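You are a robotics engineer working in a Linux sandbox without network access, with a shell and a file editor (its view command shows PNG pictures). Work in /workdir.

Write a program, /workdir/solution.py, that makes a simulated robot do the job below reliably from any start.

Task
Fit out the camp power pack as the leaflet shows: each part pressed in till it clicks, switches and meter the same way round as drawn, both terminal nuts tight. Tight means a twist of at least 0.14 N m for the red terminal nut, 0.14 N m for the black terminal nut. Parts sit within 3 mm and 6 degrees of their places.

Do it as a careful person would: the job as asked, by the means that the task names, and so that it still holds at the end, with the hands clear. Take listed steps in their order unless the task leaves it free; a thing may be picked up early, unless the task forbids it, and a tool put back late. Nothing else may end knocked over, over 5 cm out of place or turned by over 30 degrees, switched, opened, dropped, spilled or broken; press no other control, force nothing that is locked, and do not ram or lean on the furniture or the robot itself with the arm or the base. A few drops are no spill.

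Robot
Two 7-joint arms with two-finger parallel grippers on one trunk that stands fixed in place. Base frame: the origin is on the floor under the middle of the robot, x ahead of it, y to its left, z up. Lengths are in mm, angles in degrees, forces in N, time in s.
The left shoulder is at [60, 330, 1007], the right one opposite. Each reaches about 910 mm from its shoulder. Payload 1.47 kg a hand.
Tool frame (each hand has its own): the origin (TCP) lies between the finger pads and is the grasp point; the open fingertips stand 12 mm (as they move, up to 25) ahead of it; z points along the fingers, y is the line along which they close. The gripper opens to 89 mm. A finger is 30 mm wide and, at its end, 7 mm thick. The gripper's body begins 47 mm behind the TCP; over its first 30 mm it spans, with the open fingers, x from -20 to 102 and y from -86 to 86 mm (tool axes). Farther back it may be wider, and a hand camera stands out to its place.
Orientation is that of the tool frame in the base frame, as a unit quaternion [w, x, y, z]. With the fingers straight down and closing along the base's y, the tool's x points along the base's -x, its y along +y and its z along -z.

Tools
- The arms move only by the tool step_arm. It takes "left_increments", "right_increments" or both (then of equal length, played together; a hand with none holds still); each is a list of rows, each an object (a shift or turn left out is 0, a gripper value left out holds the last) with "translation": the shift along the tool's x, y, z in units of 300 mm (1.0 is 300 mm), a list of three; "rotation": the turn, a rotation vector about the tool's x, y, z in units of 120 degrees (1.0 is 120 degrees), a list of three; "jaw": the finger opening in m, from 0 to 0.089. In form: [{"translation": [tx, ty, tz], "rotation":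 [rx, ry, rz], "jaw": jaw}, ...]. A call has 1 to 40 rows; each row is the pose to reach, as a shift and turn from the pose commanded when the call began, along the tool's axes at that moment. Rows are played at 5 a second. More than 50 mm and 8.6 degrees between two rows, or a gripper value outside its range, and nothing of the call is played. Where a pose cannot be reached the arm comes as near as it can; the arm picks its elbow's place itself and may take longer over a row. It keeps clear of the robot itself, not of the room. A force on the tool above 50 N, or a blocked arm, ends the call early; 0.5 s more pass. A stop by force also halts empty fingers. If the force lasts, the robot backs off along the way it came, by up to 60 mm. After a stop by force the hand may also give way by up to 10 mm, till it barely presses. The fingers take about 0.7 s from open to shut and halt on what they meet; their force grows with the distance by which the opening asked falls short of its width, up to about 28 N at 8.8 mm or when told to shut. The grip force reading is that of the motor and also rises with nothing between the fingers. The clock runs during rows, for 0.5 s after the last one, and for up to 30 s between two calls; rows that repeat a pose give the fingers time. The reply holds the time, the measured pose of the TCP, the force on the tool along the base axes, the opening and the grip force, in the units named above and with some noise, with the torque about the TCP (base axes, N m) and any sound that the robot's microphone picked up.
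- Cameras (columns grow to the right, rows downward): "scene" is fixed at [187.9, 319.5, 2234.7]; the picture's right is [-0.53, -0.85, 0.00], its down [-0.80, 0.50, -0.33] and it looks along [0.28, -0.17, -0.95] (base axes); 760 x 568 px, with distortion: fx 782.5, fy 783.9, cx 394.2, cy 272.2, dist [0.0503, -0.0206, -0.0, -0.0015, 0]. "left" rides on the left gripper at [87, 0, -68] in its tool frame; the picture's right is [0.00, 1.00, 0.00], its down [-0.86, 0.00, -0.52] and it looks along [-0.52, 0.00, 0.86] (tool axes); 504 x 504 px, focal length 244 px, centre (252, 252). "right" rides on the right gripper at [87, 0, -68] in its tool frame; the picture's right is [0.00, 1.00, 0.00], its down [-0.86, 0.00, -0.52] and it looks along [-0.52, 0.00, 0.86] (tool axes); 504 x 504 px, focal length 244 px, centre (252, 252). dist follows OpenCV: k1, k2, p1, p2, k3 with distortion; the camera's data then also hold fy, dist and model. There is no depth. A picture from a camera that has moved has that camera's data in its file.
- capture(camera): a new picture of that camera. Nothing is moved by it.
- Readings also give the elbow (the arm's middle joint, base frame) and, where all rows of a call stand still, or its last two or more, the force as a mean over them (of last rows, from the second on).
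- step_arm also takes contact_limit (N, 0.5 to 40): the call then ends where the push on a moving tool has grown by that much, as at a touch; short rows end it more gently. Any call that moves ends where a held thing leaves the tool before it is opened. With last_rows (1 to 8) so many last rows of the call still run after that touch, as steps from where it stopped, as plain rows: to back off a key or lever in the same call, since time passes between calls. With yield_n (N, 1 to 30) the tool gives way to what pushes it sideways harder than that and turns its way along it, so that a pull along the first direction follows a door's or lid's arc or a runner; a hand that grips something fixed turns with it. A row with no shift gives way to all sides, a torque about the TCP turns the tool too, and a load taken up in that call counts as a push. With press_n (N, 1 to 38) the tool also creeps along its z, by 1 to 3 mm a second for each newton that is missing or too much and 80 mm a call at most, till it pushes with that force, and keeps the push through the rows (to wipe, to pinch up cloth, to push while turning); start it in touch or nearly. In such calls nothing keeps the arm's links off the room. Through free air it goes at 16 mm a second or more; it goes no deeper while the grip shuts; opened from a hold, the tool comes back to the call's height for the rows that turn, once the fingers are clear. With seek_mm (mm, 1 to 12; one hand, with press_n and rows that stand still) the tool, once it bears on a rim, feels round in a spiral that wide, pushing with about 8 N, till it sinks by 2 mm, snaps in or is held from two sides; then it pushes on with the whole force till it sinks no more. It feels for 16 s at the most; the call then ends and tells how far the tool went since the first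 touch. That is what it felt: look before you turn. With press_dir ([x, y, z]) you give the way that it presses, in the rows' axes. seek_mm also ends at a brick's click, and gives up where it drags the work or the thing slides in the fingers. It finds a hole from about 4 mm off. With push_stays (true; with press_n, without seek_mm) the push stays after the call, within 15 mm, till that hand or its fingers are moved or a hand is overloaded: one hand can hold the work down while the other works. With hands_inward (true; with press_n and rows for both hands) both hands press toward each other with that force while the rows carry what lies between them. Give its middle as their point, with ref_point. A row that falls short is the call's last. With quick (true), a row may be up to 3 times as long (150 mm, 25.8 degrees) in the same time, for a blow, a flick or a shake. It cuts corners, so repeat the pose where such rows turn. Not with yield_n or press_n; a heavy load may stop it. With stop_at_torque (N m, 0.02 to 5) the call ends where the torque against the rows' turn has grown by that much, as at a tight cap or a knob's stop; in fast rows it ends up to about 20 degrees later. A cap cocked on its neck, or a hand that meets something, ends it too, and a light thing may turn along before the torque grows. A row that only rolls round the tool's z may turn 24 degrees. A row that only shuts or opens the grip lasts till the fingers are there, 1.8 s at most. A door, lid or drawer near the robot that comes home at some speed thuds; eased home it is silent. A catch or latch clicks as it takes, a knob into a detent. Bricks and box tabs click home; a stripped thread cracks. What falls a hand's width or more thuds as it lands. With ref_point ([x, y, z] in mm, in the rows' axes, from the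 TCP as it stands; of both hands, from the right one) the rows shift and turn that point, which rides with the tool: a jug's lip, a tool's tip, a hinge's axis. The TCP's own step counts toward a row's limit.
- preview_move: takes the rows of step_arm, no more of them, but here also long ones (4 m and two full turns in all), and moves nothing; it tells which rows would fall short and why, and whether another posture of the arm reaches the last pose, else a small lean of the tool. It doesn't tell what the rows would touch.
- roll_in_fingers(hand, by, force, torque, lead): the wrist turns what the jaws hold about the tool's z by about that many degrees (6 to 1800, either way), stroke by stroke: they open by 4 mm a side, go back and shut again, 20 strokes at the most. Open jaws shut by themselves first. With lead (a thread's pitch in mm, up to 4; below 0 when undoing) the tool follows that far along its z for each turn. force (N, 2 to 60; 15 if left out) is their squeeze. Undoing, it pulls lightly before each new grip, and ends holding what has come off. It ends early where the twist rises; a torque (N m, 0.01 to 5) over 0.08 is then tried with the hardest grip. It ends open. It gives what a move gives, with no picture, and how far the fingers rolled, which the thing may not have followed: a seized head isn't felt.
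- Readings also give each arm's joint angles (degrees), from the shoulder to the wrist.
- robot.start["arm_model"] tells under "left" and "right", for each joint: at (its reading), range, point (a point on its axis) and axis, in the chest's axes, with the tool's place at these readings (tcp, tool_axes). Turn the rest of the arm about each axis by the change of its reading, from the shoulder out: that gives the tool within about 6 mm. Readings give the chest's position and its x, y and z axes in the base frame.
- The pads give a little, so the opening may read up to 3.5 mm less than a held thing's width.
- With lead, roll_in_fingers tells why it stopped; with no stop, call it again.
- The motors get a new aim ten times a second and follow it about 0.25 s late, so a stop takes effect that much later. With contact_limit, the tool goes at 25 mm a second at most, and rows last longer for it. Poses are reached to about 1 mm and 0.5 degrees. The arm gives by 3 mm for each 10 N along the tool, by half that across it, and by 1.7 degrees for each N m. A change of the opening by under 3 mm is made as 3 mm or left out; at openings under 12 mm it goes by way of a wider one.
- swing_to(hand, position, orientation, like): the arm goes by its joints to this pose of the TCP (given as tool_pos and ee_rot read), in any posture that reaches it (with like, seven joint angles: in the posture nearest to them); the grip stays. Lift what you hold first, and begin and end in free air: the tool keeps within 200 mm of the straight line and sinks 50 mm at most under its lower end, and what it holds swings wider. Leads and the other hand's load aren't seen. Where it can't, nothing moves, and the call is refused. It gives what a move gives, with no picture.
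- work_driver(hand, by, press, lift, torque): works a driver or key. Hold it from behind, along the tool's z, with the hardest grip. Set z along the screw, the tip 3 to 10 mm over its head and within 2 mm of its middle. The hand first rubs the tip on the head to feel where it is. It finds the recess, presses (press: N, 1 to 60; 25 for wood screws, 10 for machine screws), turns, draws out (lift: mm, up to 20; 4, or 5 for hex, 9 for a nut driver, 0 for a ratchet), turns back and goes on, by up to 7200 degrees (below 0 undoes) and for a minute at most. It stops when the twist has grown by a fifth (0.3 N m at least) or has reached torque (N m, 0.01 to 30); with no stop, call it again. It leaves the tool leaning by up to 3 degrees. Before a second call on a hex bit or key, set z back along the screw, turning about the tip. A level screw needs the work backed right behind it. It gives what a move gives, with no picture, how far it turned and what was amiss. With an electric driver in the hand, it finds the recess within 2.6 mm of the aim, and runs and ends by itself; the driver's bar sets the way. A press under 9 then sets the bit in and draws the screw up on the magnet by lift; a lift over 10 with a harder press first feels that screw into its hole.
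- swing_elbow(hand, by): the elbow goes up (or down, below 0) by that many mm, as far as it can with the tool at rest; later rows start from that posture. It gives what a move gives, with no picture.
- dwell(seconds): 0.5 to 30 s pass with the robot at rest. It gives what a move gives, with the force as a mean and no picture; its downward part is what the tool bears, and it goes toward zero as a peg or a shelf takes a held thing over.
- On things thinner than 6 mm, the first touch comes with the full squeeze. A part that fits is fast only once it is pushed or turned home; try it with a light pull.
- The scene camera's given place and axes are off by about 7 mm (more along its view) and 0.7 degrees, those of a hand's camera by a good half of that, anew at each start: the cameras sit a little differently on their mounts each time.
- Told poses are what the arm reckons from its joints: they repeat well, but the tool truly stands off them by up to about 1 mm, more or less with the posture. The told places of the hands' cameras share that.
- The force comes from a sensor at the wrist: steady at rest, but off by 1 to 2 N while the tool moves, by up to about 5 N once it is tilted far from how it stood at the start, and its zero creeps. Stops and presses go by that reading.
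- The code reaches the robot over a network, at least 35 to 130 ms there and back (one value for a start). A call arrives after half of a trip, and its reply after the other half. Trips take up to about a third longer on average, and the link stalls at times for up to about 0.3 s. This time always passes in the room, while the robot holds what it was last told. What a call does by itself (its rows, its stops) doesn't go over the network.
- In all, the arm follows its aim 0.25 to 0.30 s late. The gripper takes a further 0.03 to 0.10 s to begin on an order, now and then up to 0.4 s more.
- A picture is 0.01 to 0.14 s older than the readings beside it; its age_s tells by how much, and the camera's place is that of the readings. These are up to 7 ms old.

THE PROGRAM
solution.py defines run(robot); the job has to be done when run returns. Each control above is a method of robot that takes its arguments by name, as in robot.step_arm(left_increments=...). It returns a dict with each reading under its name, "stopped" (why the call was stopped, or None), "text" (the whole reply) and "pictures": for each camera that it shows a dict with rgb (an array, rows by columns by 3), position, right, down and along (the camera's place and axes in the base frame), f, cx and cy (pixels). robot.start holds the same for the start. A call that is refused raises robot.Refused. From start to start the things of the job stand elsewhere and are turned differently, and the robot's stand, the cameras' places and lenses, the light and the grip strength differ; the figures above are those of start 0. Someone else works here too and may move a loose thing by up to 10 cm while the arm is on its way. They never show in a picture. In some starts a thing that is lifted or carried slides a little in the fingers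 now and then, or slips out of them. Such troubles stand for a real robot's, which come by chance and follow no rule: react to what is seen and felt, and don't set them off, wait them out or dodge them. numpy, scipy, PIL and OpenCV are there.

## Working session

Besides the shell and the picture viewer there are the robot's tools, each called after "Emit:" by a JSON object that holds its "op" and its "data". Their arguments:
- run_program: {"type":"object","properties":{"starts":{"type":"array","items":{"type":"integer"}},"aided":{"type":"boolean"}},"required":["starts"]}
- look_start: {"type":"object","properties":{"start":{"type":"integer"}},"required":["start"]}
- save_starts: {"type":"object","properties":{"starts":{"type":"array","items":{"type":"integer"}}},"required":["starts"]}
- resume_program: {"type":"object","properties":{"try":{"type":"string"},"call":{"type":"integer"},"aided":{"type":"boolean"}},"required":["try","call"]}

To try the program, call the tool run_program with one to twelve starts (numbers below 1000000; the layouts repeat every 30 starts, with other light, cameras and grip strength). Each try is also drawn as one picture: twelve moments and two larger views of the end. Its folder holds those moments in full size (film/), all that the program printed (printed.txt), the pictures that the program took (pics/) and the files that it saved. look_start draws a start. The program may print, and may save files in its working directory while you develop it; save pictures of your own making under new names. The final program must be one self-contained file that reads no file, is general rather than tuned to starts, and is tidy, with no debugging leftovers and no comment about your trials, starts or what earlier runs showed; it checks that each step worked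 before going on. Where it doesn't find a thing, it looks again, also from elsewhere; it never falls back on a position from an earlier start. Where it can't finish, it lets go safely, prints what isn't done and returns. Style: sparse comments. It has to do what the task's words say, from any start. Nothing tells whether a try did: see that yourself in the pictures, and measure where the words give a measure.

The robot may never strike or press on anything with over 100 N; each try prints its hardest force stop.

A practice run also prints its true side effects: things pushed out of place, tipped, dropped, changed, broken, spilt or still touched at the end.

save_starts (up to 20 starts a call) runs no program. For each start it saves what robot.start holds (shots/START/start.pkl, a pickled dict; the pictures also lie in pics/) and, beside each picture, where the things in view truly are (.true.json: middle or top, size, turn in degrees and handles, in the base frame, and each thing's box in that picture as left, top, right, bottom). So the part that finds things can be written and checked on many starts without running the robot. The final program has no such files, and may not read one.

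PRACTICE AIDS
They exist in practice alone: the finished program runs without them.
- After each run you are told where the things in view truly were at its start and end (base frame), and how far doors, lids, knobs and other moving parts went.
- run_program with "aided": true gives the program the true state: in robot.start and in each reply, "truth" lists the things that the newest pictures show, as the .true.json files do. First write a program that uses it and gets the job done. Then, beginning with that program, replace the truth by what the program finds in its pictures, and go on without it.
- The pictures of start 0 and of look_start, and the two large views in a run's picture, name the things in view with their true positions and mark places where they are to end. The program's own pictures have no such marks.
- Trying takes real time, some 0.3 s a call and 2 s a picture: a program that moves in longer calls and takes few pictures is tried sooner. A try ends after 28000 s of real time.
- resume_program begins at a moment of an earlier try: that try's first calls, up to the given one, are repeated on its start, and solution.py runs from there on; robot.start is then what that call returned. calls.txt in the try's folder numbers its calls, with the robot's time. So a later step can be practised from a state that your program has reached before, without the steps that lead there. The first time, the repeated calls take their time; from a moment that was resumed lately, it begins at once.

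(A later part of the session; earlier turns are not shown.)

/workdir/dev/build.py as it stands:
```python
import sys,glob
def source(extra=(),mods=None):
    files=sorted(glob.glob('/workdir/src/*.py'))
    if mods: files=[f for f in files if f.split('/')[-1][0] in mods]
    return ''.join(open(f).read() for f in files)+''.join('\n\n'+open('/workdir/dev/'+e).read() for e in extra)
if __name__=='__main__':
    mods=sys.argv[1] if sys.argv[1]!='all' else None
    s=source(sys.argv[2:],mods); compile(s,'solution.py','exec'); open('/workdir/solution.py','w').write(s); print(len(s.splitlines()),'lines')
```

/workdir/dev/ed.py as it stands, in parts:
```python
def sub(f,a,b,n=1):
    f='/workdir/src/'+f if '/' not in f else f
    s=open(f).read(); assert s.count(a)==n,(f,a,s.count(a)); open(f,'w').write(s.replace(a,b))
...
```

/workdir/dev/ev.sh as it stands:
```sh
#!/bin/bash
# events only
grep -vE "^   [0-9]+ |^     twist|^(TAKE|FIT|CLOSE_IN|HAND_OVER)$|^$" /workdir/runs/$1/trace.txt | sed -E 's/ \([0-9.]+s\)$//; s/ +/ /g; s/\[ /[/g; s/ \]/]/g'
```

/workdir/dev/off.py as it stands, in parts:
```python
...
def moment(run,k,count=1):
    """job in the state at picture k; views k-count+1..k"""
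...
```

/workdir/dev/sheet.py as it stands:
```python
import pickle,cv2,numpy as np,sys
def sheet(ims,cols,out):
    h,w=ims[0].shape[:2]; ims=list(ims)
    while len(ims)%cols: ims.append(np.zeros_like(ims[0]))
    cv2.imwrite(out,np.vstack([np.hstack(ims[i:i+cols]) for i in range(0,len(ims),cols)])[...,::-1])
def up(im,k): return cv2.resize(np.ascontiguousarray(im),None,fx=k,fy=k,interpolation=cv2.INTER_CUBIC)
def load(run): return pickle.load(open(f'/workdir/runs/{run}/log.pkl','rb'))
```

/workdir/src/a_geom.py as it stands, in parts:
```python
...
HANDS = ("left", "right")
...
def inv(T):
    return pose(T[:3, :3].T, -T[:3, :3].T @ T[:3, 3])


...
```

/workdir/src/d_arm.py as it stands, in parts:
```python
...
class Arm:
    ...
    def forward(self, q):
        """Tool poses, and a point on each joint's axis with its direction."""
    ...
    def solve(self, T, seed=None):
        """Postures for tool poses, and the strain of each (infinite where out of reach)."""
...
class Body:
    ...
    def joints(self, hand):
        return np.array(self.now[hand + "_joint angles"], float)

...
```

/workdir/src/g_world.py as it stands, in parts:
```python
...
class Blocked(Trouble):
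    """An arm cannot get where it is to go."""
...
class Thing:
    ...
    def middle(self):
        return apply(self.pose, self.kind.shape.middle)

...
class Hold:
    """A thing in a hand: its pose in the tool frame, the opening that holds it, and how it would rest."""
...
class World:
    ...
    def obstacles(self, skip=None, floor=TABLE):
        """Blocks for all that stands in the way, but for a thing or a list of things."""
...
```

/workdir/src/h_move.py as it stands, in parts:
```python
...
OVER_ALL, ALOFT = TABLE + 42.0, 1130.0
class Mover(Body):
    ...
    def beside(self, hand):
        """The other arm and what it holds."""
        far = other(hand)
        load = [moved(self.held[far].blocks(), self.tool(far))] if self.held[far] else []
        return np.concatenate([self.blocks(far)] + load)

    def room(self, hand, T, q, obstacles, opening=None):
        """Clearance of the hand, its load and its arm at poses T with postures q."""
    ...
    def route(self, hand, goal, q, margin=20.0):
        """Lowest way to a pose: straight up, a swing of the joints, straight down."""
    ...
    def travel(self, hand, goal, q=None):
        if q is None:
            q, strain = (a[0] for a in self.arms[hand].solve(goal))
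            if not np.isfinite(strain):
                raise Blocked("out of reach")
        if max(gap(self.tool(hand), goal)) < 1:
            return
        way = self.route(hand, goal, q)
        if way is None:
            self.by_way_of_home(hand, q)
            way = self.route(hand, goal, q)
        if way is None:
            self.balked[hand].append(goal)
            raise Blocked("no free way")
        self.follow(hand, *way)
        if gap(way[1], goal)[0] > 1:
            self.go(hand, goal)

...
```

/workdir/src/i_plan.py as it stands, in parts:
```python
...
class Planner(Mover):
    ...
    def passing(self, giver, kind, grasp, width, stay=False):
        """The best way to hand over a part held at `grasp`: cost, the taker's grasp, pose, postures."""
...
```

```bash
cd /workdir; cat src/i_plan.py
```

```text
# ---------------------------------------------------------------- planning

STAND_OFF = 75.0
PLAY = (14.0, 7.0)

# The cover, held near one end, serves as a stick to push things out from behind the pack.
STICK = Grasp(pose(tool_axes(180, 46), (70, 0, 14)) @ shift(z=-tip(42)), 42.0, 1.0)


def mouth(kind):
    """Height of a part's origin over the face where it first meets its place."""
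    return {NUT: 17.0, COVER: 17.0}.get(kind, 0.0)


class Planner(Mover):
    """Chooses hands, grasps and the way from the table to a place on the pack."""

    def __init__(self, robot):
        super().__init__(robot)
        self.site, self.known, self.stick_hand = None, {}, None

    def aim_at(self, x, y):
        self.site, self.known, self.balked = shift(x, y), {}, {hand: [] for hand in HANDS}

    def remembered(self, key, work):
            self.known[key] = work()

    def rate(self, hand, poses, openings, skip=None, margin=0.0, back=STAND_OFF):
        """Costs of tool poses that are come at along the fingers, and the postures that far back."""
        arm, poses = self.arms[hand], np.asarray(poses)
        q, cost = np.zeros((len(poses), 7)), np.full(len(poses), np.inf)
        k = np.flatnonzero(np.linalg.norm(poses[:, :3, 3] - 200 * poses[:, :3, 2] - arm.shoulder, axis=1) < 780)
        q[k], cost[k] = arm.solve(poses[k])
        k = np.flatnonzero(np.isfinite(cost))
        if len(k):
            links = arm.links(q[k])
            q[k], strain = arm.solve(poses[k] @ shift(z=-back), q[k])
            openings = np.broadcast_to(openings, len(poses))[k]
            hands = moved(np.array([hand_blocks(round(o, 1), back) for o in openings]), poses[k])
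            tips = clearance(hands[:, :4], self.world.obstacles(skip, TABLE - 20), 15 + margin) - margin - 1
            rest = clearance(np.concatenate([hands[:, 4:], links], 1), self.world.obstacles(skip), 30 + margin) - margin - 3
            cost[k] = np.where((tips > 0) & (rest > 0), np.maximum(cost[k], strain) + 2 * np.exp(-np.abs(tips) / 2.5)
                               + 2 * np.exp(-np.abs(rest) / 6), np.inf)
        for T in self.balked[hand]:
            alike = np.einsum("nij,ij->n", poses[:, :3, :3], T[:3, :3]) > 2.9
            cost += (0.7 + 2.3 * alike) * (np.linalg.norm(poses[:, :2, 3] - T[:2, 3], axis=1) < 70)
        return q, cost

    def detour(self, hand, poses):
        """A cost for leaving the hand's present pose."""
        return np.array([min(3.0, d / 25 + a / 15) for d, a in (gap(self.tool(hand), T) for T in poses)])

    def seating(self, hand, kind, grasps, widths, short=0.0):
        """Postures, costs and strokes for fitting a part held in each of these ways, each way round."""
        seats = self.world.pack @ self.site @ shift(z=short - kind.sink) @ symmetries(kind)
        poses = np.array([seats @ G for G in grasps]).reshape(-1, 4, 4)
        q, cost = self.rate(hand, poses, np.repeat(widths, len(seats)) + 9, back=kind.sink + mouth(kind) + 15)
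        q, cost = q.reshape(len(grasps), -1, 7), cost.reshape(len(grasps), -1)
        strokes = self.strokes(q, cost) if kind is NUT else np.full(cost.shape, np.inf)
        return q, cost + np.where(strokes >= 45, 150 / np.maximum(strokes, 1), np.inf), strokes

    @staticmethod
    def strokes(q, cost):
        """How far the hand can turn clockwise from each way round."""
        free = (cost < cost.min(1, keepdims=True) + 2.0)
        free = free & np.roll(free, 1, 1) & (np.abs(q - np.roll(q, 1, 1)).max(2) < 30)
        return 15 * np.cumprod([np.roll(free, k, 1) for k in range(16)], 0).sum(0)

    def head_costs(self, hand, kind):
        """The cost of fitting a part with each head grasp."""
        grasps = head_grasps(kind)
        return self.remembered((hand, kind), lambda: [g.cost for g in grasps] + self.seating(
            hand, kind, [g.pose for g in grasps], [g.width for g in grasps])[1].min(1))

    def station(self, grasps, openings):
        """Where a part passes best between hands at these poses in its frame: cost, pose, postures."""
        a, b = (grasps[h][:3, 2] for h in HANDS)
        if not 30 < angle(a, b) < 165:
            return np.inf, None, None
        frame = np.column_stack([unit(np.cross(b - a, -a - b)), unit(b - a), unit(-a - b)]).T
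        spots, drop = self.remembered("stations", self.stations)
        turns = [rot(EZ, yaw) @ rot(EY, pitch) @ frame for yaw in (0, 30, -30) for pitch in (0, -20)]
        X = np.array([pose(R, spot) for spot in spots for R in turns])
        cost, q = np.repeat(drop, len(turns)), {}
        for hand in HANDS:
            k = np.flatnonzero(np.isfinite(cost))
            q[hand] = np.zeros((len(X), 7))
            q[hand][k], more = self.rate(hand, X[k] @ grasps[hand], openings[hand], margin=22)
            cost[k] += more
        for k in np.argsort(cost)[:10]:
            if np.isfinite(cost[k]):
                arms = {h: self.arms[h].links(q[h][k][None]) for h in HANDS}
                if clearance(arms["left"], arms["right"][0])[0] > 40:
                    return cost[k], X[k], {h: q[h][k] for h in HANDS}
        return np.inf, None, None

    def stations(self):
        """Spots for a handover, and a cost for the fall that a part could take from each."""
        spots = np.array(list(itertools.product(range(300, 620, 75), range(-280, 281, 80), (835, 885, 940))), float)
        spots = spots[(self.world.within(spots) > 70) & (clearance(
            np.array([[block(p - 30, p + 30)] for p in spots]), self.world.obstacles()) > 22)]
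        over_pack = np.all(np.abs(apply(inv(self.world.pack), spots)[:, :2]) < (190, 130), axis=1)
        cost = (spots[:, 2] - 835) / 120 + 0.6 * over_pack + np.abs(spots[:, 1]) / 600
        order = np.argsort(cost)
        order = np.r_[order[~over_pack[order]][:24], order[over_pack[order]][:8]]
        return spots[order], cost[order]

    def passing(self, giver, kind, grasp, width, stay=False):
        """The best way to hand over a part held at `grasp`: cost, the taker's grasp, pose, postures."""
        taker = other(giver)
        heads = [g.turned(S) for g in head_grasps(kind) for S in symmetries(kind)]
        cost = np.repeat(self.head_costs(taker, kind), kind.turns or 24)
        reaching = moved(np.array([hand_blocks(round(g.width + 12, 1), 40.0) for g in heads]),
                         np.array([g.pose for g in heads]))
        apart = clearance(reaching, moved(hand_blocks(round(width + 8, 1), 40.0), grasp), 15.0)
        cost = np.where(apart > 0.3, cost + 3 * np.exp(-np.abs(apart) / 3), np.inf)
        if stay:
            X = self.tool(giver) @ inv(grasp)
            poses = np.array([X @ g.pose for g in heads])
            here = cost + self.detour(taker, poses @ shift(z=-STAND_OFF))
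            k = np.argmin(here)
            if here[k] < cost.min() + 2.5 and np.isfinite(self.arms[taker].solve(poses[k], self.joints(taker))[1][0]):
                return here[k], heads[k], X, None
        best = (np.inf, None, None, None)
        for k in np.argsort(cost)[:5]:
            if cost[k] + 2 < best[0]:
                more, X, q = self.station({giver: grasp, taker: heads[k].pose},
                                          {giver: width + 8, taker: heads[k].width + 12})
                if cost[k] + more < best[0]:
                    best = (cost[k] + more, heads[k], X, q)
        return best

    def leads(self, hand, thing, every_way=True):
        """Grasps of a resting part that lead on to its place, each with a function for the cost of the rest."""
        kind = thing.kind
        if self.stick_hand:
            return [(STICK.turned(S), lambda: 1.0) for S in symmetries(kind) if hand == self.stick_hand]
        if thing.upright:
            return [(g.turned(S), lambda cost=cost: cost) for g, cost in zip(head_grasps(kind), self.head_costs(hand, kind))
                    for S in symmetries(kind)[:None if every_way else 1] if np.isfinite(cost)]
        if not np.isfinite(self.head_costs(other(hand), kind).min()):
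            return []
        return [(g, lambda g=g: g.cost + self.remembered((hand, g), lambda: self.passing(hand, kind, g.pose, g.width)[0]) / 2)
                for g in table_grasps(kind, thing.rest, True)]

    def picks(self, hand, thing, grasps, stay):
        """For each grasp: the cost of taking the thing so, the opening to come with and the posture."""
        poses = np.array([thing.pose @ g.pose for g in grasps])
        widths = np.array([g.width for g in grasps])
        q, cost = self.rate(hand, np.repeat(poses, 2, 0), (widths[:, None] + PLAY).ravel())
        narrow = cost.reshape(-1, 2).argmin(1)
        k = 2 * np.arange(len(grasps)) + narrow
        eyes = (poses @ shift(z=-STAND_OFF) @ LENS)[:, :3, 3]
        slant = np.degrees(np.arccos(unit(eyes - thing.middle)[:, 2]))
        blind = first_hit(moved(PACK.blocks[:1], self.world.pack), thing.middle, eyes - thing.middle) < 1
        cost = cost[k] + ramp(slant, 35, 70) * 1.5 + 1.5 * blind
        if stay:
            cost = cost + (self.detour(hand, poses @ shift(z=-STAND_OFF)) if hand == stay else 3.0)
        return cost, widths + np.array(PLAY)[narrow], q[k]

    def direct_plan(self, thing, stay=None):
        """The best pick from which a part goes on to its place without being put down."""
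        options = []
        for hand in () if self.world.in_doubt(thing) else HANDS:
            leads = self.leads(hand, thing)
            if leads:
                costs, openings, q = self.picks(hand, thing, [g for g, _ in leads], stay)
                options += [(Plan(cost, thing, hand, g, opening, posture), then)
                            for cost, (g, then), opening, posture in zip(costs, leads, openings, q) if np.isfinite(cost)]
        best = Plan(np.inf)
        for plan, then in sorted(options, key=lambda option: option[0].cost + option[0].grasp.cost):
            if plan.cost + plan.grasp.cost + 1.5 * (not thing.upright) < best.cost:
                plan.cost += then()
                best = min(best, plan, key=by_cost)
        return best

    def any_picks(self, thing, stay=None):
        """For each hand, its best few ways to lift a thing at all."""
        loose = loose_grasps(thing.kind, thing.rest)
        found = {hand: [] for hand in HANDS}
        for grasps in [table_grasps(thing.kind, thing.rest, False)] + [loose[k:k + 500] for k in range(0, len(loose), 500)]:
            best = min([p.cost for plans in found.values() for p in plans], default=np.inf)
            for hand in HANDS if grasps and min(g.cost for g in grasps) + 1.5 < best else ():
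                found[hand] += [Plan(cost + g.cost, thing, hand, g, opening, q)
                                for g, cost, opening, q in zip(grasps, *self.picks(hand, thing, grasps, stay)) if cost < np.inf]
        return {hand: sorted(plans, key=by_cost)[:6] for hand, plans in found.items() if plans}

    def far_from(self, hand, spots):
        """A cost for working at spots far from a shoulder, or right under it."""
        reach = np.linalg.norm((spots - self.arms[hand].shoulder)[:, :2], axis=1)
        return 3 * ramp(reach, 620, 790) + 9 * ramp(reach, 760, 850) + 3 * ramp(reach, 320, 200)

    def free_spots(self, thing):
        """Spots on the table with room for a thing, and a cost for each."""
        spots = apply(self.world.pack, square((0, -158, 0), 20, 32.0).reshape(-1, 3)) * (1, 1, 0) + TABLE * EZ
        inside = self.world.within(spots)
        spots, inside = spots[inside > 40], inside[inside > 40]
        room = clearance(np.array([[block(p + (-20, -20, 2), p + (20, 20, 30))] for p in spots]),
                         self.world.obstacles(thing, TABLE - 100), 100.0)
        wanted = 25 + thing.kind.radius * (1.0 if thing.kind is not COVER else 0.6)
        cost = 2 * ramp(room, wanted, 15) + ramp(inside, 90, 40) + np.linalg.norm(spots - thing.middle, axis=1) / 500
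        return spots[room > 15], cost[room > 15]

    def berths(self, thing, rest, spots, cost):
        """Resting poses at the cheapest of some spots, turned every way, and their costs."""
        order = np.argsort(cost)[:16]
        if not len(order):
            return np.zeros((0, 4, 4)), cost
        poses = np.array([pose(rot(EZ, yaw), spots[k]) @ rest for k in order for yaw in range(0, 360, 30)])
        blocks = moved(thing.kind.shape.blocks, poses)
        inside = self.world.within(block_corners(blocks[:, 0]).reshape(-1, 3)).reshape(len(poses), -1).min(1)
        free = (inside > 15) & (clearance(blocks, self.world.obstacles(thing, TABLE - 100)) > 14)
        return poses[free], np.repeat(cost[order], 12)[free]

    def shift_plan(self, thing, stay=None, aside=None):
        """The best way to put a thing down elsewhere: where it can be taken on from, or away from a spot."""
        starts, upright = self.any_picks(thing, stay), thing.upright
        spots, cost = self.free_spots(thing)
        if not starts:
            return Plan(np.inf)
        onward = {None: []}
        if aside is None:
            cost = cost + 9 * ramp(np.linalg.norm(spots - thing.middle, axis=1), 60, 30) * (not upright)
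            for hand in HANDS:
                leads = [(then(), g) for g, then in self.leads(hand, thing, upright and thing.kind.turns) if g.cost < 2.2 or upright]
                onward[hand] = sorted((lead for lead in leads if lead[0] < np.inf), key=lambda lead: lead[0])[:4]
        else:
            cost = cost + 9 * ramp(np.linalg.norm(spots - aside, axis=1), 150, 100)
        best = Plan(np.inf)
        for (hand, plans), (then, leads) in itertools.product(starts.items(), onward.items()):
            if then and not leads:
                continue
            reach = self.far_from(hand, spots) + (self.far_from(then, spots) if then else self.far_from(other(hand), spots) / 4)
            poses, after = self.berths(thing, thing.kind.rests[thing.rest], spots, cost + reach / 2)
            if not len(poses):
                continue
            if then:
                after = after + np.min([more + self.rate(then, poses @ g.pose, g.width + PLAY[0], thing)[1] for more, g in leads], 0)
            elif aside is None:
                after = after + 14.0
            order = np.argsort(after)[:60]
            for plan in plans:
                if plan.cost + after[order[0]] + 2 < best.cost:
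                    total = plan.cost + after[order] + 2 + 0.7 * self.rate(
                        hand, poses[order] @ plan.grasp.pose, plan.grasp.width + PLAY[0], thing)[1]
                    if total.min() < best.cost:
                        best = Plan(total.min(), thing, hand, plan.grasp, plan.opening, plan.q, poses[order[np.argmin(total)]])
        return best

    def clearing_plan(self, thing):
        """The best way to take away a neighbour that keeps the fingers from a thing."""
        best = Plan(np.inf)
        for near in self.world.loose():
            apart = clearance(thing.blocks()[None], near.blocks())[0]
            if near is not thing and near.kind not in (RACK, BLOCK) and apart < 40:
                self.world.things.remove(near)
                freed = [plans[0].cost for plans in self.any_picks(thing).values()]
                self.world.things.append(near)
                plan = self.shift_plan(near, aside=thing.middle)
                plan.cost += min(freed, default=30.0 + apart) + 4
                best = min(best, plan, key=by_cost)
        return best

    def havens(self, thing):
        """Straight moves that bring a thing to where it can be lifted, each with a cost."""
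        world, moves, costs = self.world, [], []
        firm = world.obstacles([t for t in world.loose() if t.kind not in (RACK, BLOCK)], TABLE - 100)
        for turn in range(0, 360, 15):
            steps = np.outer(np.arange(0, 301, 20), world.pack[:3, :3] @ rot(EZ, turn) @ EX)
            blocks = moved(thing.blocks(), [shift(*step) for step in steps])
            room, company = clearance(blocks, firm), clearance(blocks, world.obstacles(thing, TABLE - 100))
            free = np.cumprod((room > min(room[0], 10) - 1) & (world.within(thing.middle + steps) > 45))
            crowded = np.maximum.accumulate(company < min(company[0], 8) - 1)
            chosen = [k for k in range(2, len(steps), 2) if free[k]]
            moves += list(steps[chosen])
            costs += list(chosen * np.array(0.15) + 5 * crowded[chosen])
        if not moves:
            return []
        sides = heading(thing.pose[:3, 0]) + (np.array([-12, 0, 12]) if thing.kind is COVER else np.arange(0, 180, 30))
        probes = np.array([pose(tool_axes(side + back, lean), (0, 0, 7 + lean / 4)) @ shift(z=-tip(40))
                           for side in sides for back in (0, 180) for lean in (0, 18, 32)])
        spots = np.array([shift(*(thing.middle + move)[:2], TABLE) for move in moves])
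        ease = np.min([self.rate(hand, (spots[:, None] @ probes).reshape(-1, 4, 4), 50, thing)[1] for hand in HANDS], 0)
        ease = ease.reshape(len(moves), len(sides), -1).min(2)
        costs = costs + np.minimum(ease, 9).mean(1)
        return [(costs[k], moves[k]) for k in np.argsort(costs) if np.isfinite(ease[k]).sum() >= 2]

    @staticmethod
    def drag_poses(thing, way):
        """Poses in which the shut fingers bear on a thing's flat top, and their costs."""
        P = np.vstack(thing.bodies())
        top = P[P[:, 2] > P[:, 2].max() - 0.3]
        if len(top) < 4 or np.linalg.svd(top - top.mean(0))[1][1] < 5 * np.sqrt(len(top)):
            return np.zeros((0, 4, 4)), np.zeros(0)
        spot = top.mean(0) + 50 * (thing.kind is COVER) * (way @ thing.pose[:3, 0]) * thing.pose[:3, 0]
        turns = [tool_axes(side, lean) for side in range(0, 360, 30) for lean in (0, 15, 26, 36, 46, -15, -26, -36)]
        poses = np.array([pose(R, spot - lowest(hand_blocks(0.0)[:2], R)) for R in turns])
        return poses, 1.5 * (1 + poses[:, 2, 2])

    @staticmethod
    def push_poses(thing, way, stick):
        """Poses in which a flat side of the shut fingers or of the stick stands behind a thing, and their costs."""
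        if stick:
            end = apply(inv(STICK.pose), corners((-95, -21, 0), (-95, 21, 24)))
        else:
            end = corners((-15, -7, tip(0)), (15, 7, tip(0)))
        across, poses, costs = np.cross(EZ, way), [], []
        behind = ((np.vstack(thing.bodies()) - thing.middle) @ way).min()
        tilts = (0, 7, -7, 13, -13, 20, -20) + (30, -30) * (not stick)
        for turn, tilt, room in itertools.product(range(0, 360, 90), tilts, (9, 4)):
            R = rot(way, tilt) @ tool_axes(heading(way) + turn, -44 * stick)
            P = end @ R.T
            spot = thing.middle + way * (behind - room - (P @ way).max()) - across * (P @ across).mean()
            poses.append(pose(R, (*spot[:2], TABLE + 2.5 - P[:, 2].min())))
            costs.append((42 - np.ptp(P @ across)) / 7 + (tilt / 16) ** 2 + 9 - room)
        return np.array(poses), np.array(costs)

    def stick_cost(self, hand):
        covers = [t for t in self.world.loose() if t.kind is COVER]
        self.stick_hand = hand
        cost = self.plan(covers).cost if covers else np.inf
        self.stick_hand = None
        return cost + 1

    def slide_plan(self, thing):
        """The best way to move a thing that cannot be lifted along the table."""
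        best, obstacles = Plan(np.inf), self.world.obstacles(thing, TABLE - 20)
        stick, havens = moved(COVER.shape.blocks, inv(STICK.pose)), self.havens(thing)[:40]
        means = ["drag"] if thing.kind is COVER else ["drag", "push", "stick"]
        for by, hand in itertools.product(means, HANDS):
            base = 12 + (self.stick_cost(hand) if by == "stick" and havens else 0)
            for cost, move in havens:
                if base + cost >= best.cost:
                    break
                starts, total = self.drag_poses(thing, unit(move)) if by == "drag" else self.push_poses(thing, unit(move), by == "stick")
                total, worst = total + base + cost, np.zeros(len(starts))
                for share in (0, 1, 0.5, 0.25, 0.75):
                    k = np.flatnonzero(total + worst < best.cost)
                    if len(k):
                        poses = shift(*(share * move)) @ starts[k]
                        rated = self.rate(hand, poses, STICK.width * (by == "stick"), thing, back=20)[1]
                        if by == "stick":
                            rated[clearance(moved(stick, poses), obstacles) < 3] = np.inf
                        worst[k] = np.maximum(worst[k], rated)
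                total += worst
                if len(total) and total.min() < best.cost:
                    best = Slide(total.min(), thing, hand, by, starts[np.argmin(total)], move)
        return best

    def plan(self, things, stay=None):
        """The next move that brings one of these parts nearer to its place."""
        best = min((self.direct_plan(t, stay) for t in things), key=by_cost)
        if best.cost > 7.5:
            best = min([best] + [self.shift_plan(t, stay) for t in things], key=by_cost)
        if best.cost > 17:
            best = min([best] + [way(t) for t in things for way in (self.clearing_plan, self.slide_plan)], key=by_cost)
        if not np.isfinite(best.cost) and not self.stick_hand:
            near = [t for t in self.world.loose() if t not in things and t.kind not in (RACK, BLOCK, COVER)
                    and np.linalg.norm(t.middle - things[0].middle) < 130]
            strays = [t for t in self.world.loose() if t not in things and self.world.on_pack(t.middle)]
            best = min([best] + [self.slide_plan(t) for t in near if t not in strays]
                       + [self.shift_plan(t, stay, self.world.pack[:3, 3]) for t in strays], key=by_cost)
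        return best


def by_cost(plan):
    return plan.cost


class Plan:
    """A pick; with a target, the thing is only to be put down there."""

    def __init__(self, cost, thing=None, hand=None, grasp=None, opening=None, q=None, target=None):
        self.cost, self.thing, self.hand, self.grasp = cost, thing, hand, grasp
        self.opening, self.q, self.target = opening, q, target

    @property
    def pose(self):
        return self.thing.pose @ self.grasp.pose


class Slide:
    """A move of a thing along the table, by a tool that starts at a pose."""

    def __init__(self, cost, thing, hand, means, start, move):
        self.cost, self.thing, self.hand = cost, thing, hand
        self.means, self.start, self.move = means, start, move
```

```bash
cd /workdir/dev; export OMP_NUM_THREADS=1 OPENBLAS_NUM_THREADS=1; cat > t_tmp.py <<'E'
from off import *
m,vs=moment('030_start39',45)
w=m.world
print('pack',w.pack[:3,3])
t=[t for t in w.things if str(t)=='blue switch'][0]
print(t.middle,t.rest)
# hold after take
m.now['left_joint angles']=[-22,5,3,140,-1,35,-40]
T=m.arms['left'].forward(np.array([[-22,12,3,141,-2,28,-40.]]))[0][0]
print('fk',T[:3,3])
hold=Hold(t,inv(T)@t.pose,26,t.kind.rests[t.rest]); w.things.remove(t); m.held['left']=hold
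T=m.arms['left'].forward(np.array([[-22,5,3,140,-1,35,-40.]]))[0][0]
m.now['left_tool_pos']=T[:3,3]; x,y,z,ww=Rotation.from_matrix(T[:3,:3]).as_quat(); m.now['left_ee_rot']=[ww,x,y,z]; m.now['left_opening']=26
m.known={}; m.balked={h:[] for h in HANDS}
cost,grasp,X,q=m.passing('left',t.kind,inv(hold.pose),26)
goal=X@inv(hold.pose); print('goal',goal[:3,3],q['left'])
way=m.route('left',goal,q['left']); up,over,qo=way
print(up[:3,3],over[:3,3],qo)
q0=m.arms['left'].solve(up,m.joints('left'))[0][0]
path=np.linspace(q0,qo,15); Ts=m.arms['left'].forward(path)[0]
coarse=np.concatenate([w.obstacles(floor=OVER_ALL),m.beside('left')])
r=m.room('left',Ts,path,coarse)
for a,b,c in zip(path,Ts,r): print(a.round(),b[:3,3].round(),c.round(), (b@hold.pose)[:3,3].round())
qq=np.array([[14,27,4,104,21,37,-59.]]); Ts=m.arms['left'].forward(qq)[0]; print(Ts[0,:3,3],m.room('left',Ts,qq,coarse))
print([ (str(t),t.middle.round()) for t in w.things if t.fitted])
E
python t_tmp.py
```

```text
pack [603.72 -51.14 824.26]
[472.44 453.85 751.37] 1
fk [446.38 462.54 764.65]
goal [ 523.16 -259.81  888.95] [ 32.81  33.07  14.25  87.55  34.31  37.05 -71.23]
[450.97 465.22 856.37] [ 523.16 -259.81  888.95] [ 32.81  33.07  14.25  87.55  34.31  37.05 -71.23]
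[-22.  -1.   3. 138.  -0.  43. -40.] [451. 465. 856.] 49.0 [464. 462. 841.]
[-18.   1.   4. 134.   2.  43. -43.] [485. 433. 862.] 54.0 [498. 429. 847.]
[-14.   4.   5. 131.   5.  42. -45.] [515. 397. 868.] 60.0 [529. 391. 854.]
[-10.   6.   6. 127.   7.  42. -47.] [543. 356. 874.] 60.0 [556. 349. 860.]
[ -6.   9.   6. 124.  10.  41. -49.] [566. 312. 880.] 60.0 [579. 303. 867.]
[ -2.  11.   7. 120.  12.  41. -51.] [585. 264. 886.] 60.0 [597. 253. 874.]
[  1.  14.   8. 116.  14.  40. -54.] [599. 214. 893.] 60.0 [611. 202. 881.]
[  5.  16.   9. 113.  17.  40. -56.] [608. 161. 899.] 60.0 [619. 148. 888.]
[  9.  18.   9. 109.  19.  40. -58.] [612. 107. 905.] 48.0 [622.  92. 895.]
[ 13.  21.  10. 106.  22.  39. -60.] [610.  53. 912.] 44.0 [619.  36. 903.]
[ 17.  23.  11. 102.  24.  39. -62.] [603.  -2. 919.] 59.0 [611. -20. 910.]
[ 21.  26.  12.  98.  27.  38. -65.] [591. -57. 925.] 60.0 [597. -75. 918.]
[ 25.  28.  13.  95.  29.  38. -67.] [ 573. -111.  933.] 60.0 [ 578. -130.  926.]
[ 29.  31.  13.  91.  32.  37. -69.] [ 550. -163.  940.] 60.0 [ 554. -182.  935.]
[ 33.  33.  14.  88.  34.  37. -71.] [ 523. -212.  947.] 60.0 [ 525. -233.  943.]
[638.86 108.73 858.42] [1.37]
[('red nut', array([ 672., -126.,  839.])), ('black nut', array([ 672., -185.,  839.])), ('black lighter outlet', array([672.,  80., 823.])), ('black lighter outlet', array([673.,  29., 823.])), ('blue USB outlet', array([673., -22., 823.])), ('white volt meter', array([672., -72., 823.]))]
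```

```bash
cd /workdir/dev; cat > /tmp/e1.py <<'E'
from ed import *
sub('h_move','''        if q is None:
            q, strain = (a[0] for a in self.arms[hand].solve(goal))
            if not np.isfinite(strain):
                raise Blocked("out of reach")
''','''        q, strain = (a[0] for a in self.arms[hand].solve(goal, q))
        if not np.isfinite(strain):
            raise Blocked("out of reach")
''')
E
cat ed.py; cd ..; for r in 37:16 44:14 43:18 46:18; do echo "=== $r"; bash dev/ev.sh 030_start${r%:*} | awk -v s="^STEP ${r#*:} " '$0~s{f=1;print;next} /^STEP/{f=0} f' | head -60; done
```

```text
def sub(f,a,b,n=1):
    f='/workdir/src/'+f if '/' not in f else f
    s=open(f).read(); assert s.count(a)==n,(f,a,s.count(a)); open(f,'w').write(s.replace(a,b))
def between(f,a,b,new):
    f='/workdir/src/'+f
    s=open(f).read(); i=s.index(a); j=s.index(b,i+1) if b else len(s); open(f,'w').write(s[:i]+new+s[j:])
=== 37:16
STEP 16 red fuse call 1162 t=2057
PLAN 3.4 red fuse left at [703. 259. 744.] lean 0 w29 o43 snug=True to None
CONFIRM* red fuse True fit 0.75 moved [0.2 -0.4] 0.2
LOCATE 0 [1.1 0.3 0.6] [-0. 0.1 0.2]
LOCATE 0 [-0.9 -0.8 0.2] [0.2 -0.1 -0.]
PACK 0.66 [0.4 1.7 -0.3] [-0. 0. 0.1]
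LOCATE 0 [0.2 0.4 0.1] [0. -0.1 0.2]
FAULT face [-64. -80. 114.]
TROUBLE in fit: the red fuse slipped out of the fingers
RECOVER
GATHER [('red fuse', array([473., 114., 938.]))]
FIND_PACK_AGAIN
PACK 0.81 [-0.2 0.2 0.1] [-0. -0. 0.]
PACK 0.48 [-21.9 0.1 0.1] [0. 0. -0.]
LOOK_AT
LOOK_AT
SEARCH red fuse
DISCOVER 5 ['wood rack [448. 375. 751.] r0 0.57', 'wood block [619. -344. 752.] r0 0.66', 'clear cover [662. 421. 752.] r0 0.50', 'blue fuse [363. 278. 745.] r0 0.69', 'red key [771. -227. 751.] r0 0.57']
STOCK missing [('fuse', 'red')]
LOOK_AT
LOOK_AT
DISCOVER 5 ['wood rack [448. 375. 751.] r0 0.57', 'wood block [620. -346. 752.] r0 0.59', 'clear cover [662. 422. 752.] r0 0.50', 'blue fuse [363. 277. 745.] r0 0.68', 'red key [771. -227. 751.] r0 0.64']
STOCK missing [('fuse', 'red')]
LOOK_AT
LOOK_AT
SEARCH red fuse
DISCOVER 5 ['wood rack [448. 374. 751.] r0 0.54', 'wood block [619. -345. 752.] r0 0.69', 'clear cover [662. 421. 752.] r0 0.49', 'blue fuse [363. 277. 744.] r0 0.72', 'red key [771. -227. 751.] r0 0.57']
STOCK missing [('fuse', 'red')]
LOOK_AT
LOOK_AT
DISCOVER 5 ['wood rack [448. 375. 751.] r0 0.58', 'wood block [619. -345. 752.] r0 0.54', 'clear cover [662. 421. 752.] r0 0.51', 'blue fuse [363. 277. 744.] r0 0.70', 'red key [771. -227. 751.] r0 0.56']
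STOCK missing [('fuse', 'red')]
LOOK_AT
LOOK_AT
DISCOVER 1 ['red fuse [452. -66. 826.] r0 0.31']
PLAN 7.4 red fuse right at [452. -66. 826.] lean 9 w29 o43 snug=True to [636. -197. 744.]
CONFIRM* red fuse False fit 0.31 moved [0. 0.] 0.0
LOOK_AT
CONFIRM* red fuse False fit 0.31 moved [0. 0.] 0.0
SEARCH red fuse
LOOK_AT
REFUSED swing_to it found no way there; nothing moved
DISCOVER 5 ['wood rack [448. 374. 751.] r0 0.56', 'wood block [619. -345. 752.] r0 0.61', 'clear cover [662. 421. 752.] r0 0.49', 'blue fuse [362. 278. 744.] r0 0.69', 'red key [771. -227. 751.] r0 0.57']
STOCK missing [('fuse', 'red')]
LOOK_AT
LOOK_AT
DISCOVER 5 ['wood rack [448. 375. 751.] r0 0.55', 'wood block [619. -346. 752.] r0 0.57', 'clear cover [662. 422. 752.] r0 0.52', 'blue fuse [363. 278. 744.] r0 0.72', 'red key [771. -227. 751.] r0 0.65']
STOCK missing [('fuse', 'red')]
LOOK_AT
LOOK_AT
TROUBLE in close_in: the red fuse is not to be seen
TROUBLE in step: the red fuse is not to be seen
GAVE UP Traceback (most recent call last):
 File "solution.py", line 2882, in _go_on
 _job_step(self, *a)
 ~~~~~~~~~^^^^^^^^^^
 File "solution.py", line 2744, in outer
 out = inner(self, *a, **k)
 File "solution.py", line 2589, in step
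 self.bring(kind, colour)
=== 44:14
STEP 14 green fuse call 1017 t=1660
PLAN 7.6 green fuse left at [313. -25. 744.] lean 10 w29 o43 snug=True to [576. 169. 744.]
CONFIRM* green fuse True fit 0.80 moved [-0.2 0.1] 1.3
LAY_DOWN
LOCATE 0 [-1. 0. -0.] [0. 0.3 -0.]
CONFIRM* green fuse True fit 0.70 moved [-0.6 -0.2] 0.1
DISCOVER 1 ['orange fuse [707. 254. 745.] r0 0.33']
PLAN 3.0 green fuse left at [583. 155. 744.] lean 0 w29 o43 snug=True to None
CONFIRM* green fuse True fit 0.74 moved [-0.1 0.1] 0.1
LOCATE 0 [1.2 0.3 0.4] [0. 0.1 0.2]
LOCATE 0 [-1.1 -0.8 0.7] [0.1 -0.1 -0.]
PACK 0.65 [-0.4 0.8 0.1] [-0. 0. -0.1]
LOCATE 0 [-0.2 0.3 -0.1] [-0. 0. 0.2]
FAULT face [-127. -12. 113.]
TROUBLE in fit: the green fuse slipped out of the fingers
RECOVER
GATHER [('green fuse', array([443., 24., 938.]))]
FIND_PACK_AGAIN
PACK 0.81 [0. 0. -0.1] [-0. -0. 0.]
PACK 0.08 [-30.9 236.2 -0.2] [0. 0. 3.]
LOOK_AT
LOOK_AT
SEARCH green fuse
DISCOVER 7 
STOCK missing [('fuse', 'green')]
LOOK_AT
LOOK_AT
DISCOVER 7 
STOCK missing [('fuse', 'green')]
LOOK_AT
LOOK_AT
SEARCH green fuse
DISCOVER 7 
STOCK missing [('fuse', 'green')]
LOOK_AT
LOOK_AT
DISCOVER 7 
STOCK missing [('fuse', 'green')]
LOOK_AT
LOOK_AT
TROUBLE in close_in: the green fuse is not to be seen
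TROUBLE in step: the green fuse is not to be seen
GAVE UP Traceback (most recent call last):
 File "solution.py", line 2882, in _go_on
 _job_step(self, *a)
 ~~~~~~~~~^^^^^^^^^^
 File "solution.py", line 2744, in outer
 out = inner(self, *a, **k)
 File "solution.py", line 2589, in step
 self.bring(kind, colour)
 ~~~~~~~~~~^^^^^^^^^^^^^^
 File "solution.py", line 2627, in bring
 hand = self.fetch(kind, colour)
 File "solution.py", line 2196, in fetch
 plan = self.close_in(kind, colour)
 File "solution.py", line 2744, in outer
 out = inner(self, *a, **k)
 File "solution.py", line 2157, in close_in
 things = self.candidates(kind, colour)
 File "solution.py", line 2026, in candidates
=== 43:18
STEP 18 clear cover call 1757 t=2808
PLAN 1.0 clear cover left at [740. 333. 752.] lean 0 w42 o56 snug=True to None
CONFIRM* clear cover True fit 0.36 moved [-0.3 -0.3] 0.0
PACK 0.69 [-0.9 0.6 -0.3] [-0. -0. 0.1]
LOCATE 0 [-0. 0.6 0.2] [0.1 0.2 -0.1]
FAULT face [1. -75. 112.]
TROUBLE in fit: the clear cover slipped out of the fingers
RECOVER
GATHER [('clear cover', array([629., 49., 936.]))]
FIND_PACK_AGAIN
REFUSED swing_to it found no way there; nothing moved
PACK 0.79 [0.1 -0.2 -0.2] [-0. -0. 0.]
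PACK 0.48 [-22.1 -0.2 0.2] [0. 0. -0.]
LOOK_AT
LOOK_AT
SEARCH clear cover
LOOK_AT
DISCOVER 3 ['wood rack [599. 375. 751.] r0 0.54', 'wood block [770. -345. 752.] r0 0.80', 'red key [642. -161. 751.] r0 0.73']
STOCK missing [('cover', 'clear')]
LOOK_AT
LOOK_AT
DISCOVER 3 ['wood rack [599. 375. 751.] r0 0.64', 'wood block [770. -345. 752.] r0 0.78', 'red key [642. -161. 751.] r0 0.76']
STOCK missing [('cover', 'clear')]
LOOK_AT
LOOK_AT
SEARCH clear cover
DISCOVER 3 ['wood rack [599. 375. 751.] r0 0.55', 'wood block [770. -345. 752.] r0 0.82', 'red key [642. -161. 751.] r0 0.73']
STOCK missing [('cover', 'clear')]
LOOK_AT
LOOK_AT
DISCOVER 3 ['wood rack [599. 376. 751.] r0 0.66', 'wood block [770. -345. 752.] r0 0.80', 'red key [642. -161. 751.] r0 0.75']
STOCK missing [('cover', 'clear')]
LOOK_AT
LOOK_AT
TROUBLE in close_in: the clear cover is not to be seen
TROUBLE in step: the clear cover is not to be seen
GAVE UP Traceback (most recent call last):
 File "solution.py", line 2882, in _go_on
 _job_step(self, *a)
 ~~~~~~~~~^^^^^^^^^^
 File "solution.py", line 2744, in outer
 out = inner(self, *a, **k)
 File "solution.py", line 2589, in step
 self.bring(kind, colour)
 ~~~~~~~~~~^^^^^^^^^^^^^^
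 File "solution.py", line 2627, in bring
 hand = self.fetch(kind, colour)
 File "solution.py", line 2196, in fetch
 plan = self.close_in(kind, colour)
 File "solution.py", line 2744, in outer
 out = inner(self, *a, **k)
 File "solution.py", line 2157, in close_in
 things = self.candidates(kind, colour)
 File "solution.py", line 2026, in candidates
 raise Lost(f"the {colour} {kind.name} is not to be seen")
<run_path>.Lost: the clear cover is not to be seen
RECOVER
=== 46:18
STEP 18 clear cover call 1331 t=2384
PLAN 2.2 clear cover left at [781. 177. 752.] lean 18 w42 o56 snug=True to None
CONFIRM* clear cover True fit 0.49 moved [-0.8 -1.9] 0.3
PACK 0.73 [-0.8 -0.6 0.5] [-0. -0. 0.1]
LOCATE 0 [-0.3 0.2 -0.] [0.1 0. -0.2]
FAULT face [-88. -86. 115.]
TROUBLE in fit: the clear cover slipped out of the fingers
RECOVER
GATHER [('clear cover', array([569., -13., 939.]))]
FIND_PACK_AGAIN
PACK 0.72 [0.1 -0.1 0.2] [-0. -0. 0.]
PACK 0.39 [-23.1 0. 1.2] [-0. 0. 0.]
LOOK_AT
LOOK_AT
SEARCH clear cover
DISCOVER 3 ['wood rack [551. 225. 751.] r0 0.65', 'wood block [720. -496. 752.] r0 0.74', 'red key [657. -589. 751.] r0 0.65']
STOCK missing [('cover', 'clear')]
LOOK_AT
LOOK_AT
DISCOVER 3 ['wood rack [551. 226. 751.] r0 0.62', 'wood block [720. -496. 752.] r0 0.69', 'red key [657. -589. 751.] r0 0.69']
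STOCK missing [('cover', 'clear')]
LOOK_AT
LOOK_AT
SEARCH clear cover
DISCOVER 3 ['wood rack [551. 225. 751.] r0 0.63', 'wood block [720. -496. 752.] r0 0.74', 'red key [657. -589. 751.] r0 0.64']
STOCK missing [('cover', 'clear')]
LOOK_AT
LOOK_AT
DISCOVER 3 ['wood rack [550. 226. 751.] r0 0.59', 'wood block [720. -496. 752.] r0 0.76', 'red key [657. -589. 751.] r0 0.70']
STOCK missing [('cover', 'clear')]
LOOK_AT
LOOK_AT
TROUBLE in close_in: the clear cover is not to be seen
TROUBLE in step: the clear cover is not to be seen
GAVE UP Traceback (most recent call last):
 File "solution.py", line 2882, in _go_on
 _job_step(self, *a)
 ~~~~~~~~~^^^^^^^^^^
 File "solution.py", line 2744, in outer
 out = inner(self, *a, **k)
 File "solution.py", line 2589, in step
 self.bring(kind, colour)
 ~~~~~~~~~~^^^^^^^^^^^^^^
 File "solution.py", line 2627, in bring
 hand = self.fetch(kind, colour)
 File "solution.py", line 2196, in fetch
 plan = self.close_in(kind, colour)
 File "solution.py", line 2744, in outer
 out = inner(self, *a, **k)
 File "solution.py", line 2157, in close_in
 things = self.candidates(kind, colour)
 File "solution.py", line 2026, in candidates
 raise Lost(f"the {colour} {kind.name} is not to be seen")
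<run_path>.Lost: the clear cover is not to be seen
RECOVER
```

```bash
cd /workdir/dev; sed -i "s/sub('h_move'/sub('h_move.py'/" /tmp/e1.py; PYTHONPATH=. python /tmp/e1.py; cd ..; ls runs/030_start46/film; bash dev/ev.sh 030_start46 | awk -v s="^STEP 4 " '$0~s{f=1;print;next} /^STEP/{f=0} f' | head -60; bash dev/ev.sh 030_start46 | awk -v s="^STEP 19 " '$0~s{f=1;print;next} /^STEP/{f=0} f' | head -60
```

```text
00_0s.png
01_56s.png
02_156s.png
03_278s.png
04_428s.png
05_665s.png
06_1041s.png
07_1282s.png
08_1588s.png
09_1953s.png
10_2532s.png
11_2989s.png
STEP 4 blue USB outlet call 353 t=691
PLAN 2.4 blue USB outlet right at [619. -362. 755.] lean 12 w36 o50 snug=True to None
CONFIRM* blue USB outlet True fit 0.70 moved [-0.4 -0.4] 2.5
FAULT up [624. -363. 919.]
TROUBLE in fit: the blue USB outlet slipped out of the fingers
RECOVER
GATHER [('blue USB outlet', array([624., -363., 919.]))]
LOOK_AT
DISCOVER 1 ['blue USB outlet [623. -498. 755.] r2 0.76']
PLAN 4.1 blue USB outlet right at [623. -498. 755.] lean 0 w28 o42 snug=True to None
CONFIRM* blue USB outlet True fit 0.76 moved [0.3 -0.2] 1.9
LOCATE 0 [0.1 0.2 -0.1] [0. 0.1 0.]
LOCATE 0 [-0. -0.7 0.2] [0. 0. 0.]
PACK 0.83 [-1.1 -0.2 0.6] [-0. -0. 0.]
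LOCATE 0 [1.9 0. 0.8] [0. -0.1 0.]
MARKS 26.0
PACK 0.81 [-1.3 -0.4 0.7] [0. -0. 0.]
LOCATE 0 [-0.2 -0. -0.] [-0. 0.1 -0.]
MARKS 0.0
PRESSED False 6N h=4.9
MARKS 0.0
PRESSED True 18N h=3.6
SEATED True True err [-2.6 0.9 1.9] [-0.1 0.2 0.1] F=18
STEP 19 red key call 1607 t=2872
PLAN 4.1 red key right at [657. -589. 751.] lean 0 w14 o28 snug=True to None
CONFIRM* red key True fit 0.69 moved [0.4 0.3] 0.6
REFUSED swing_to it found no way there; nothing moved
REFUSED swing_to it found no way there; nothing moved
REFUSED swing_to it found no way there; nothing moved
REFUSED swing_to it found no way there; nothing moved
REFUSED swing_to it found no way there; nothing moved
TROUBLE in hand_over: the arm refused the swing
RECOVER
SET_ASIDE
LAY_DOWN
LOCATE 0 [0.4 0. 0.1] [0. -0. 0.]
CONFIRM* red key True fit 0.70 moved [0.5 -1.7] 0.2
PLAN 3.5 red key left at [497. -102. 751.] lean 10 w14 o28 snug=True to None
CONFIRM* red key True fit 0.75 moved [0.1 0.1] 0.7
REFUSED swing_to it found no way there; nothing moved
REFUSED swing_to it found no way there; nothing moved
LOCATE 0 [1.5 0.3 0.1] [-0. -0. 0.1]
LOCATE 0 [-1. -0.1 1.2] [-0. -0.1 -0.]
PACK 0.79 [0.2 -0.2 0.7] [-0. 0. 0.1]
LOCATE 0 [-0.2 0.1 -0.] [0. -0. 0.]
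PRESSED False 7N h=2.1
PRESSED True 26N h=0.9
SEATED True True err [-0.5 -0. 0.2] [0.1 -0.1 -0.2] F=26
RECOVER
```

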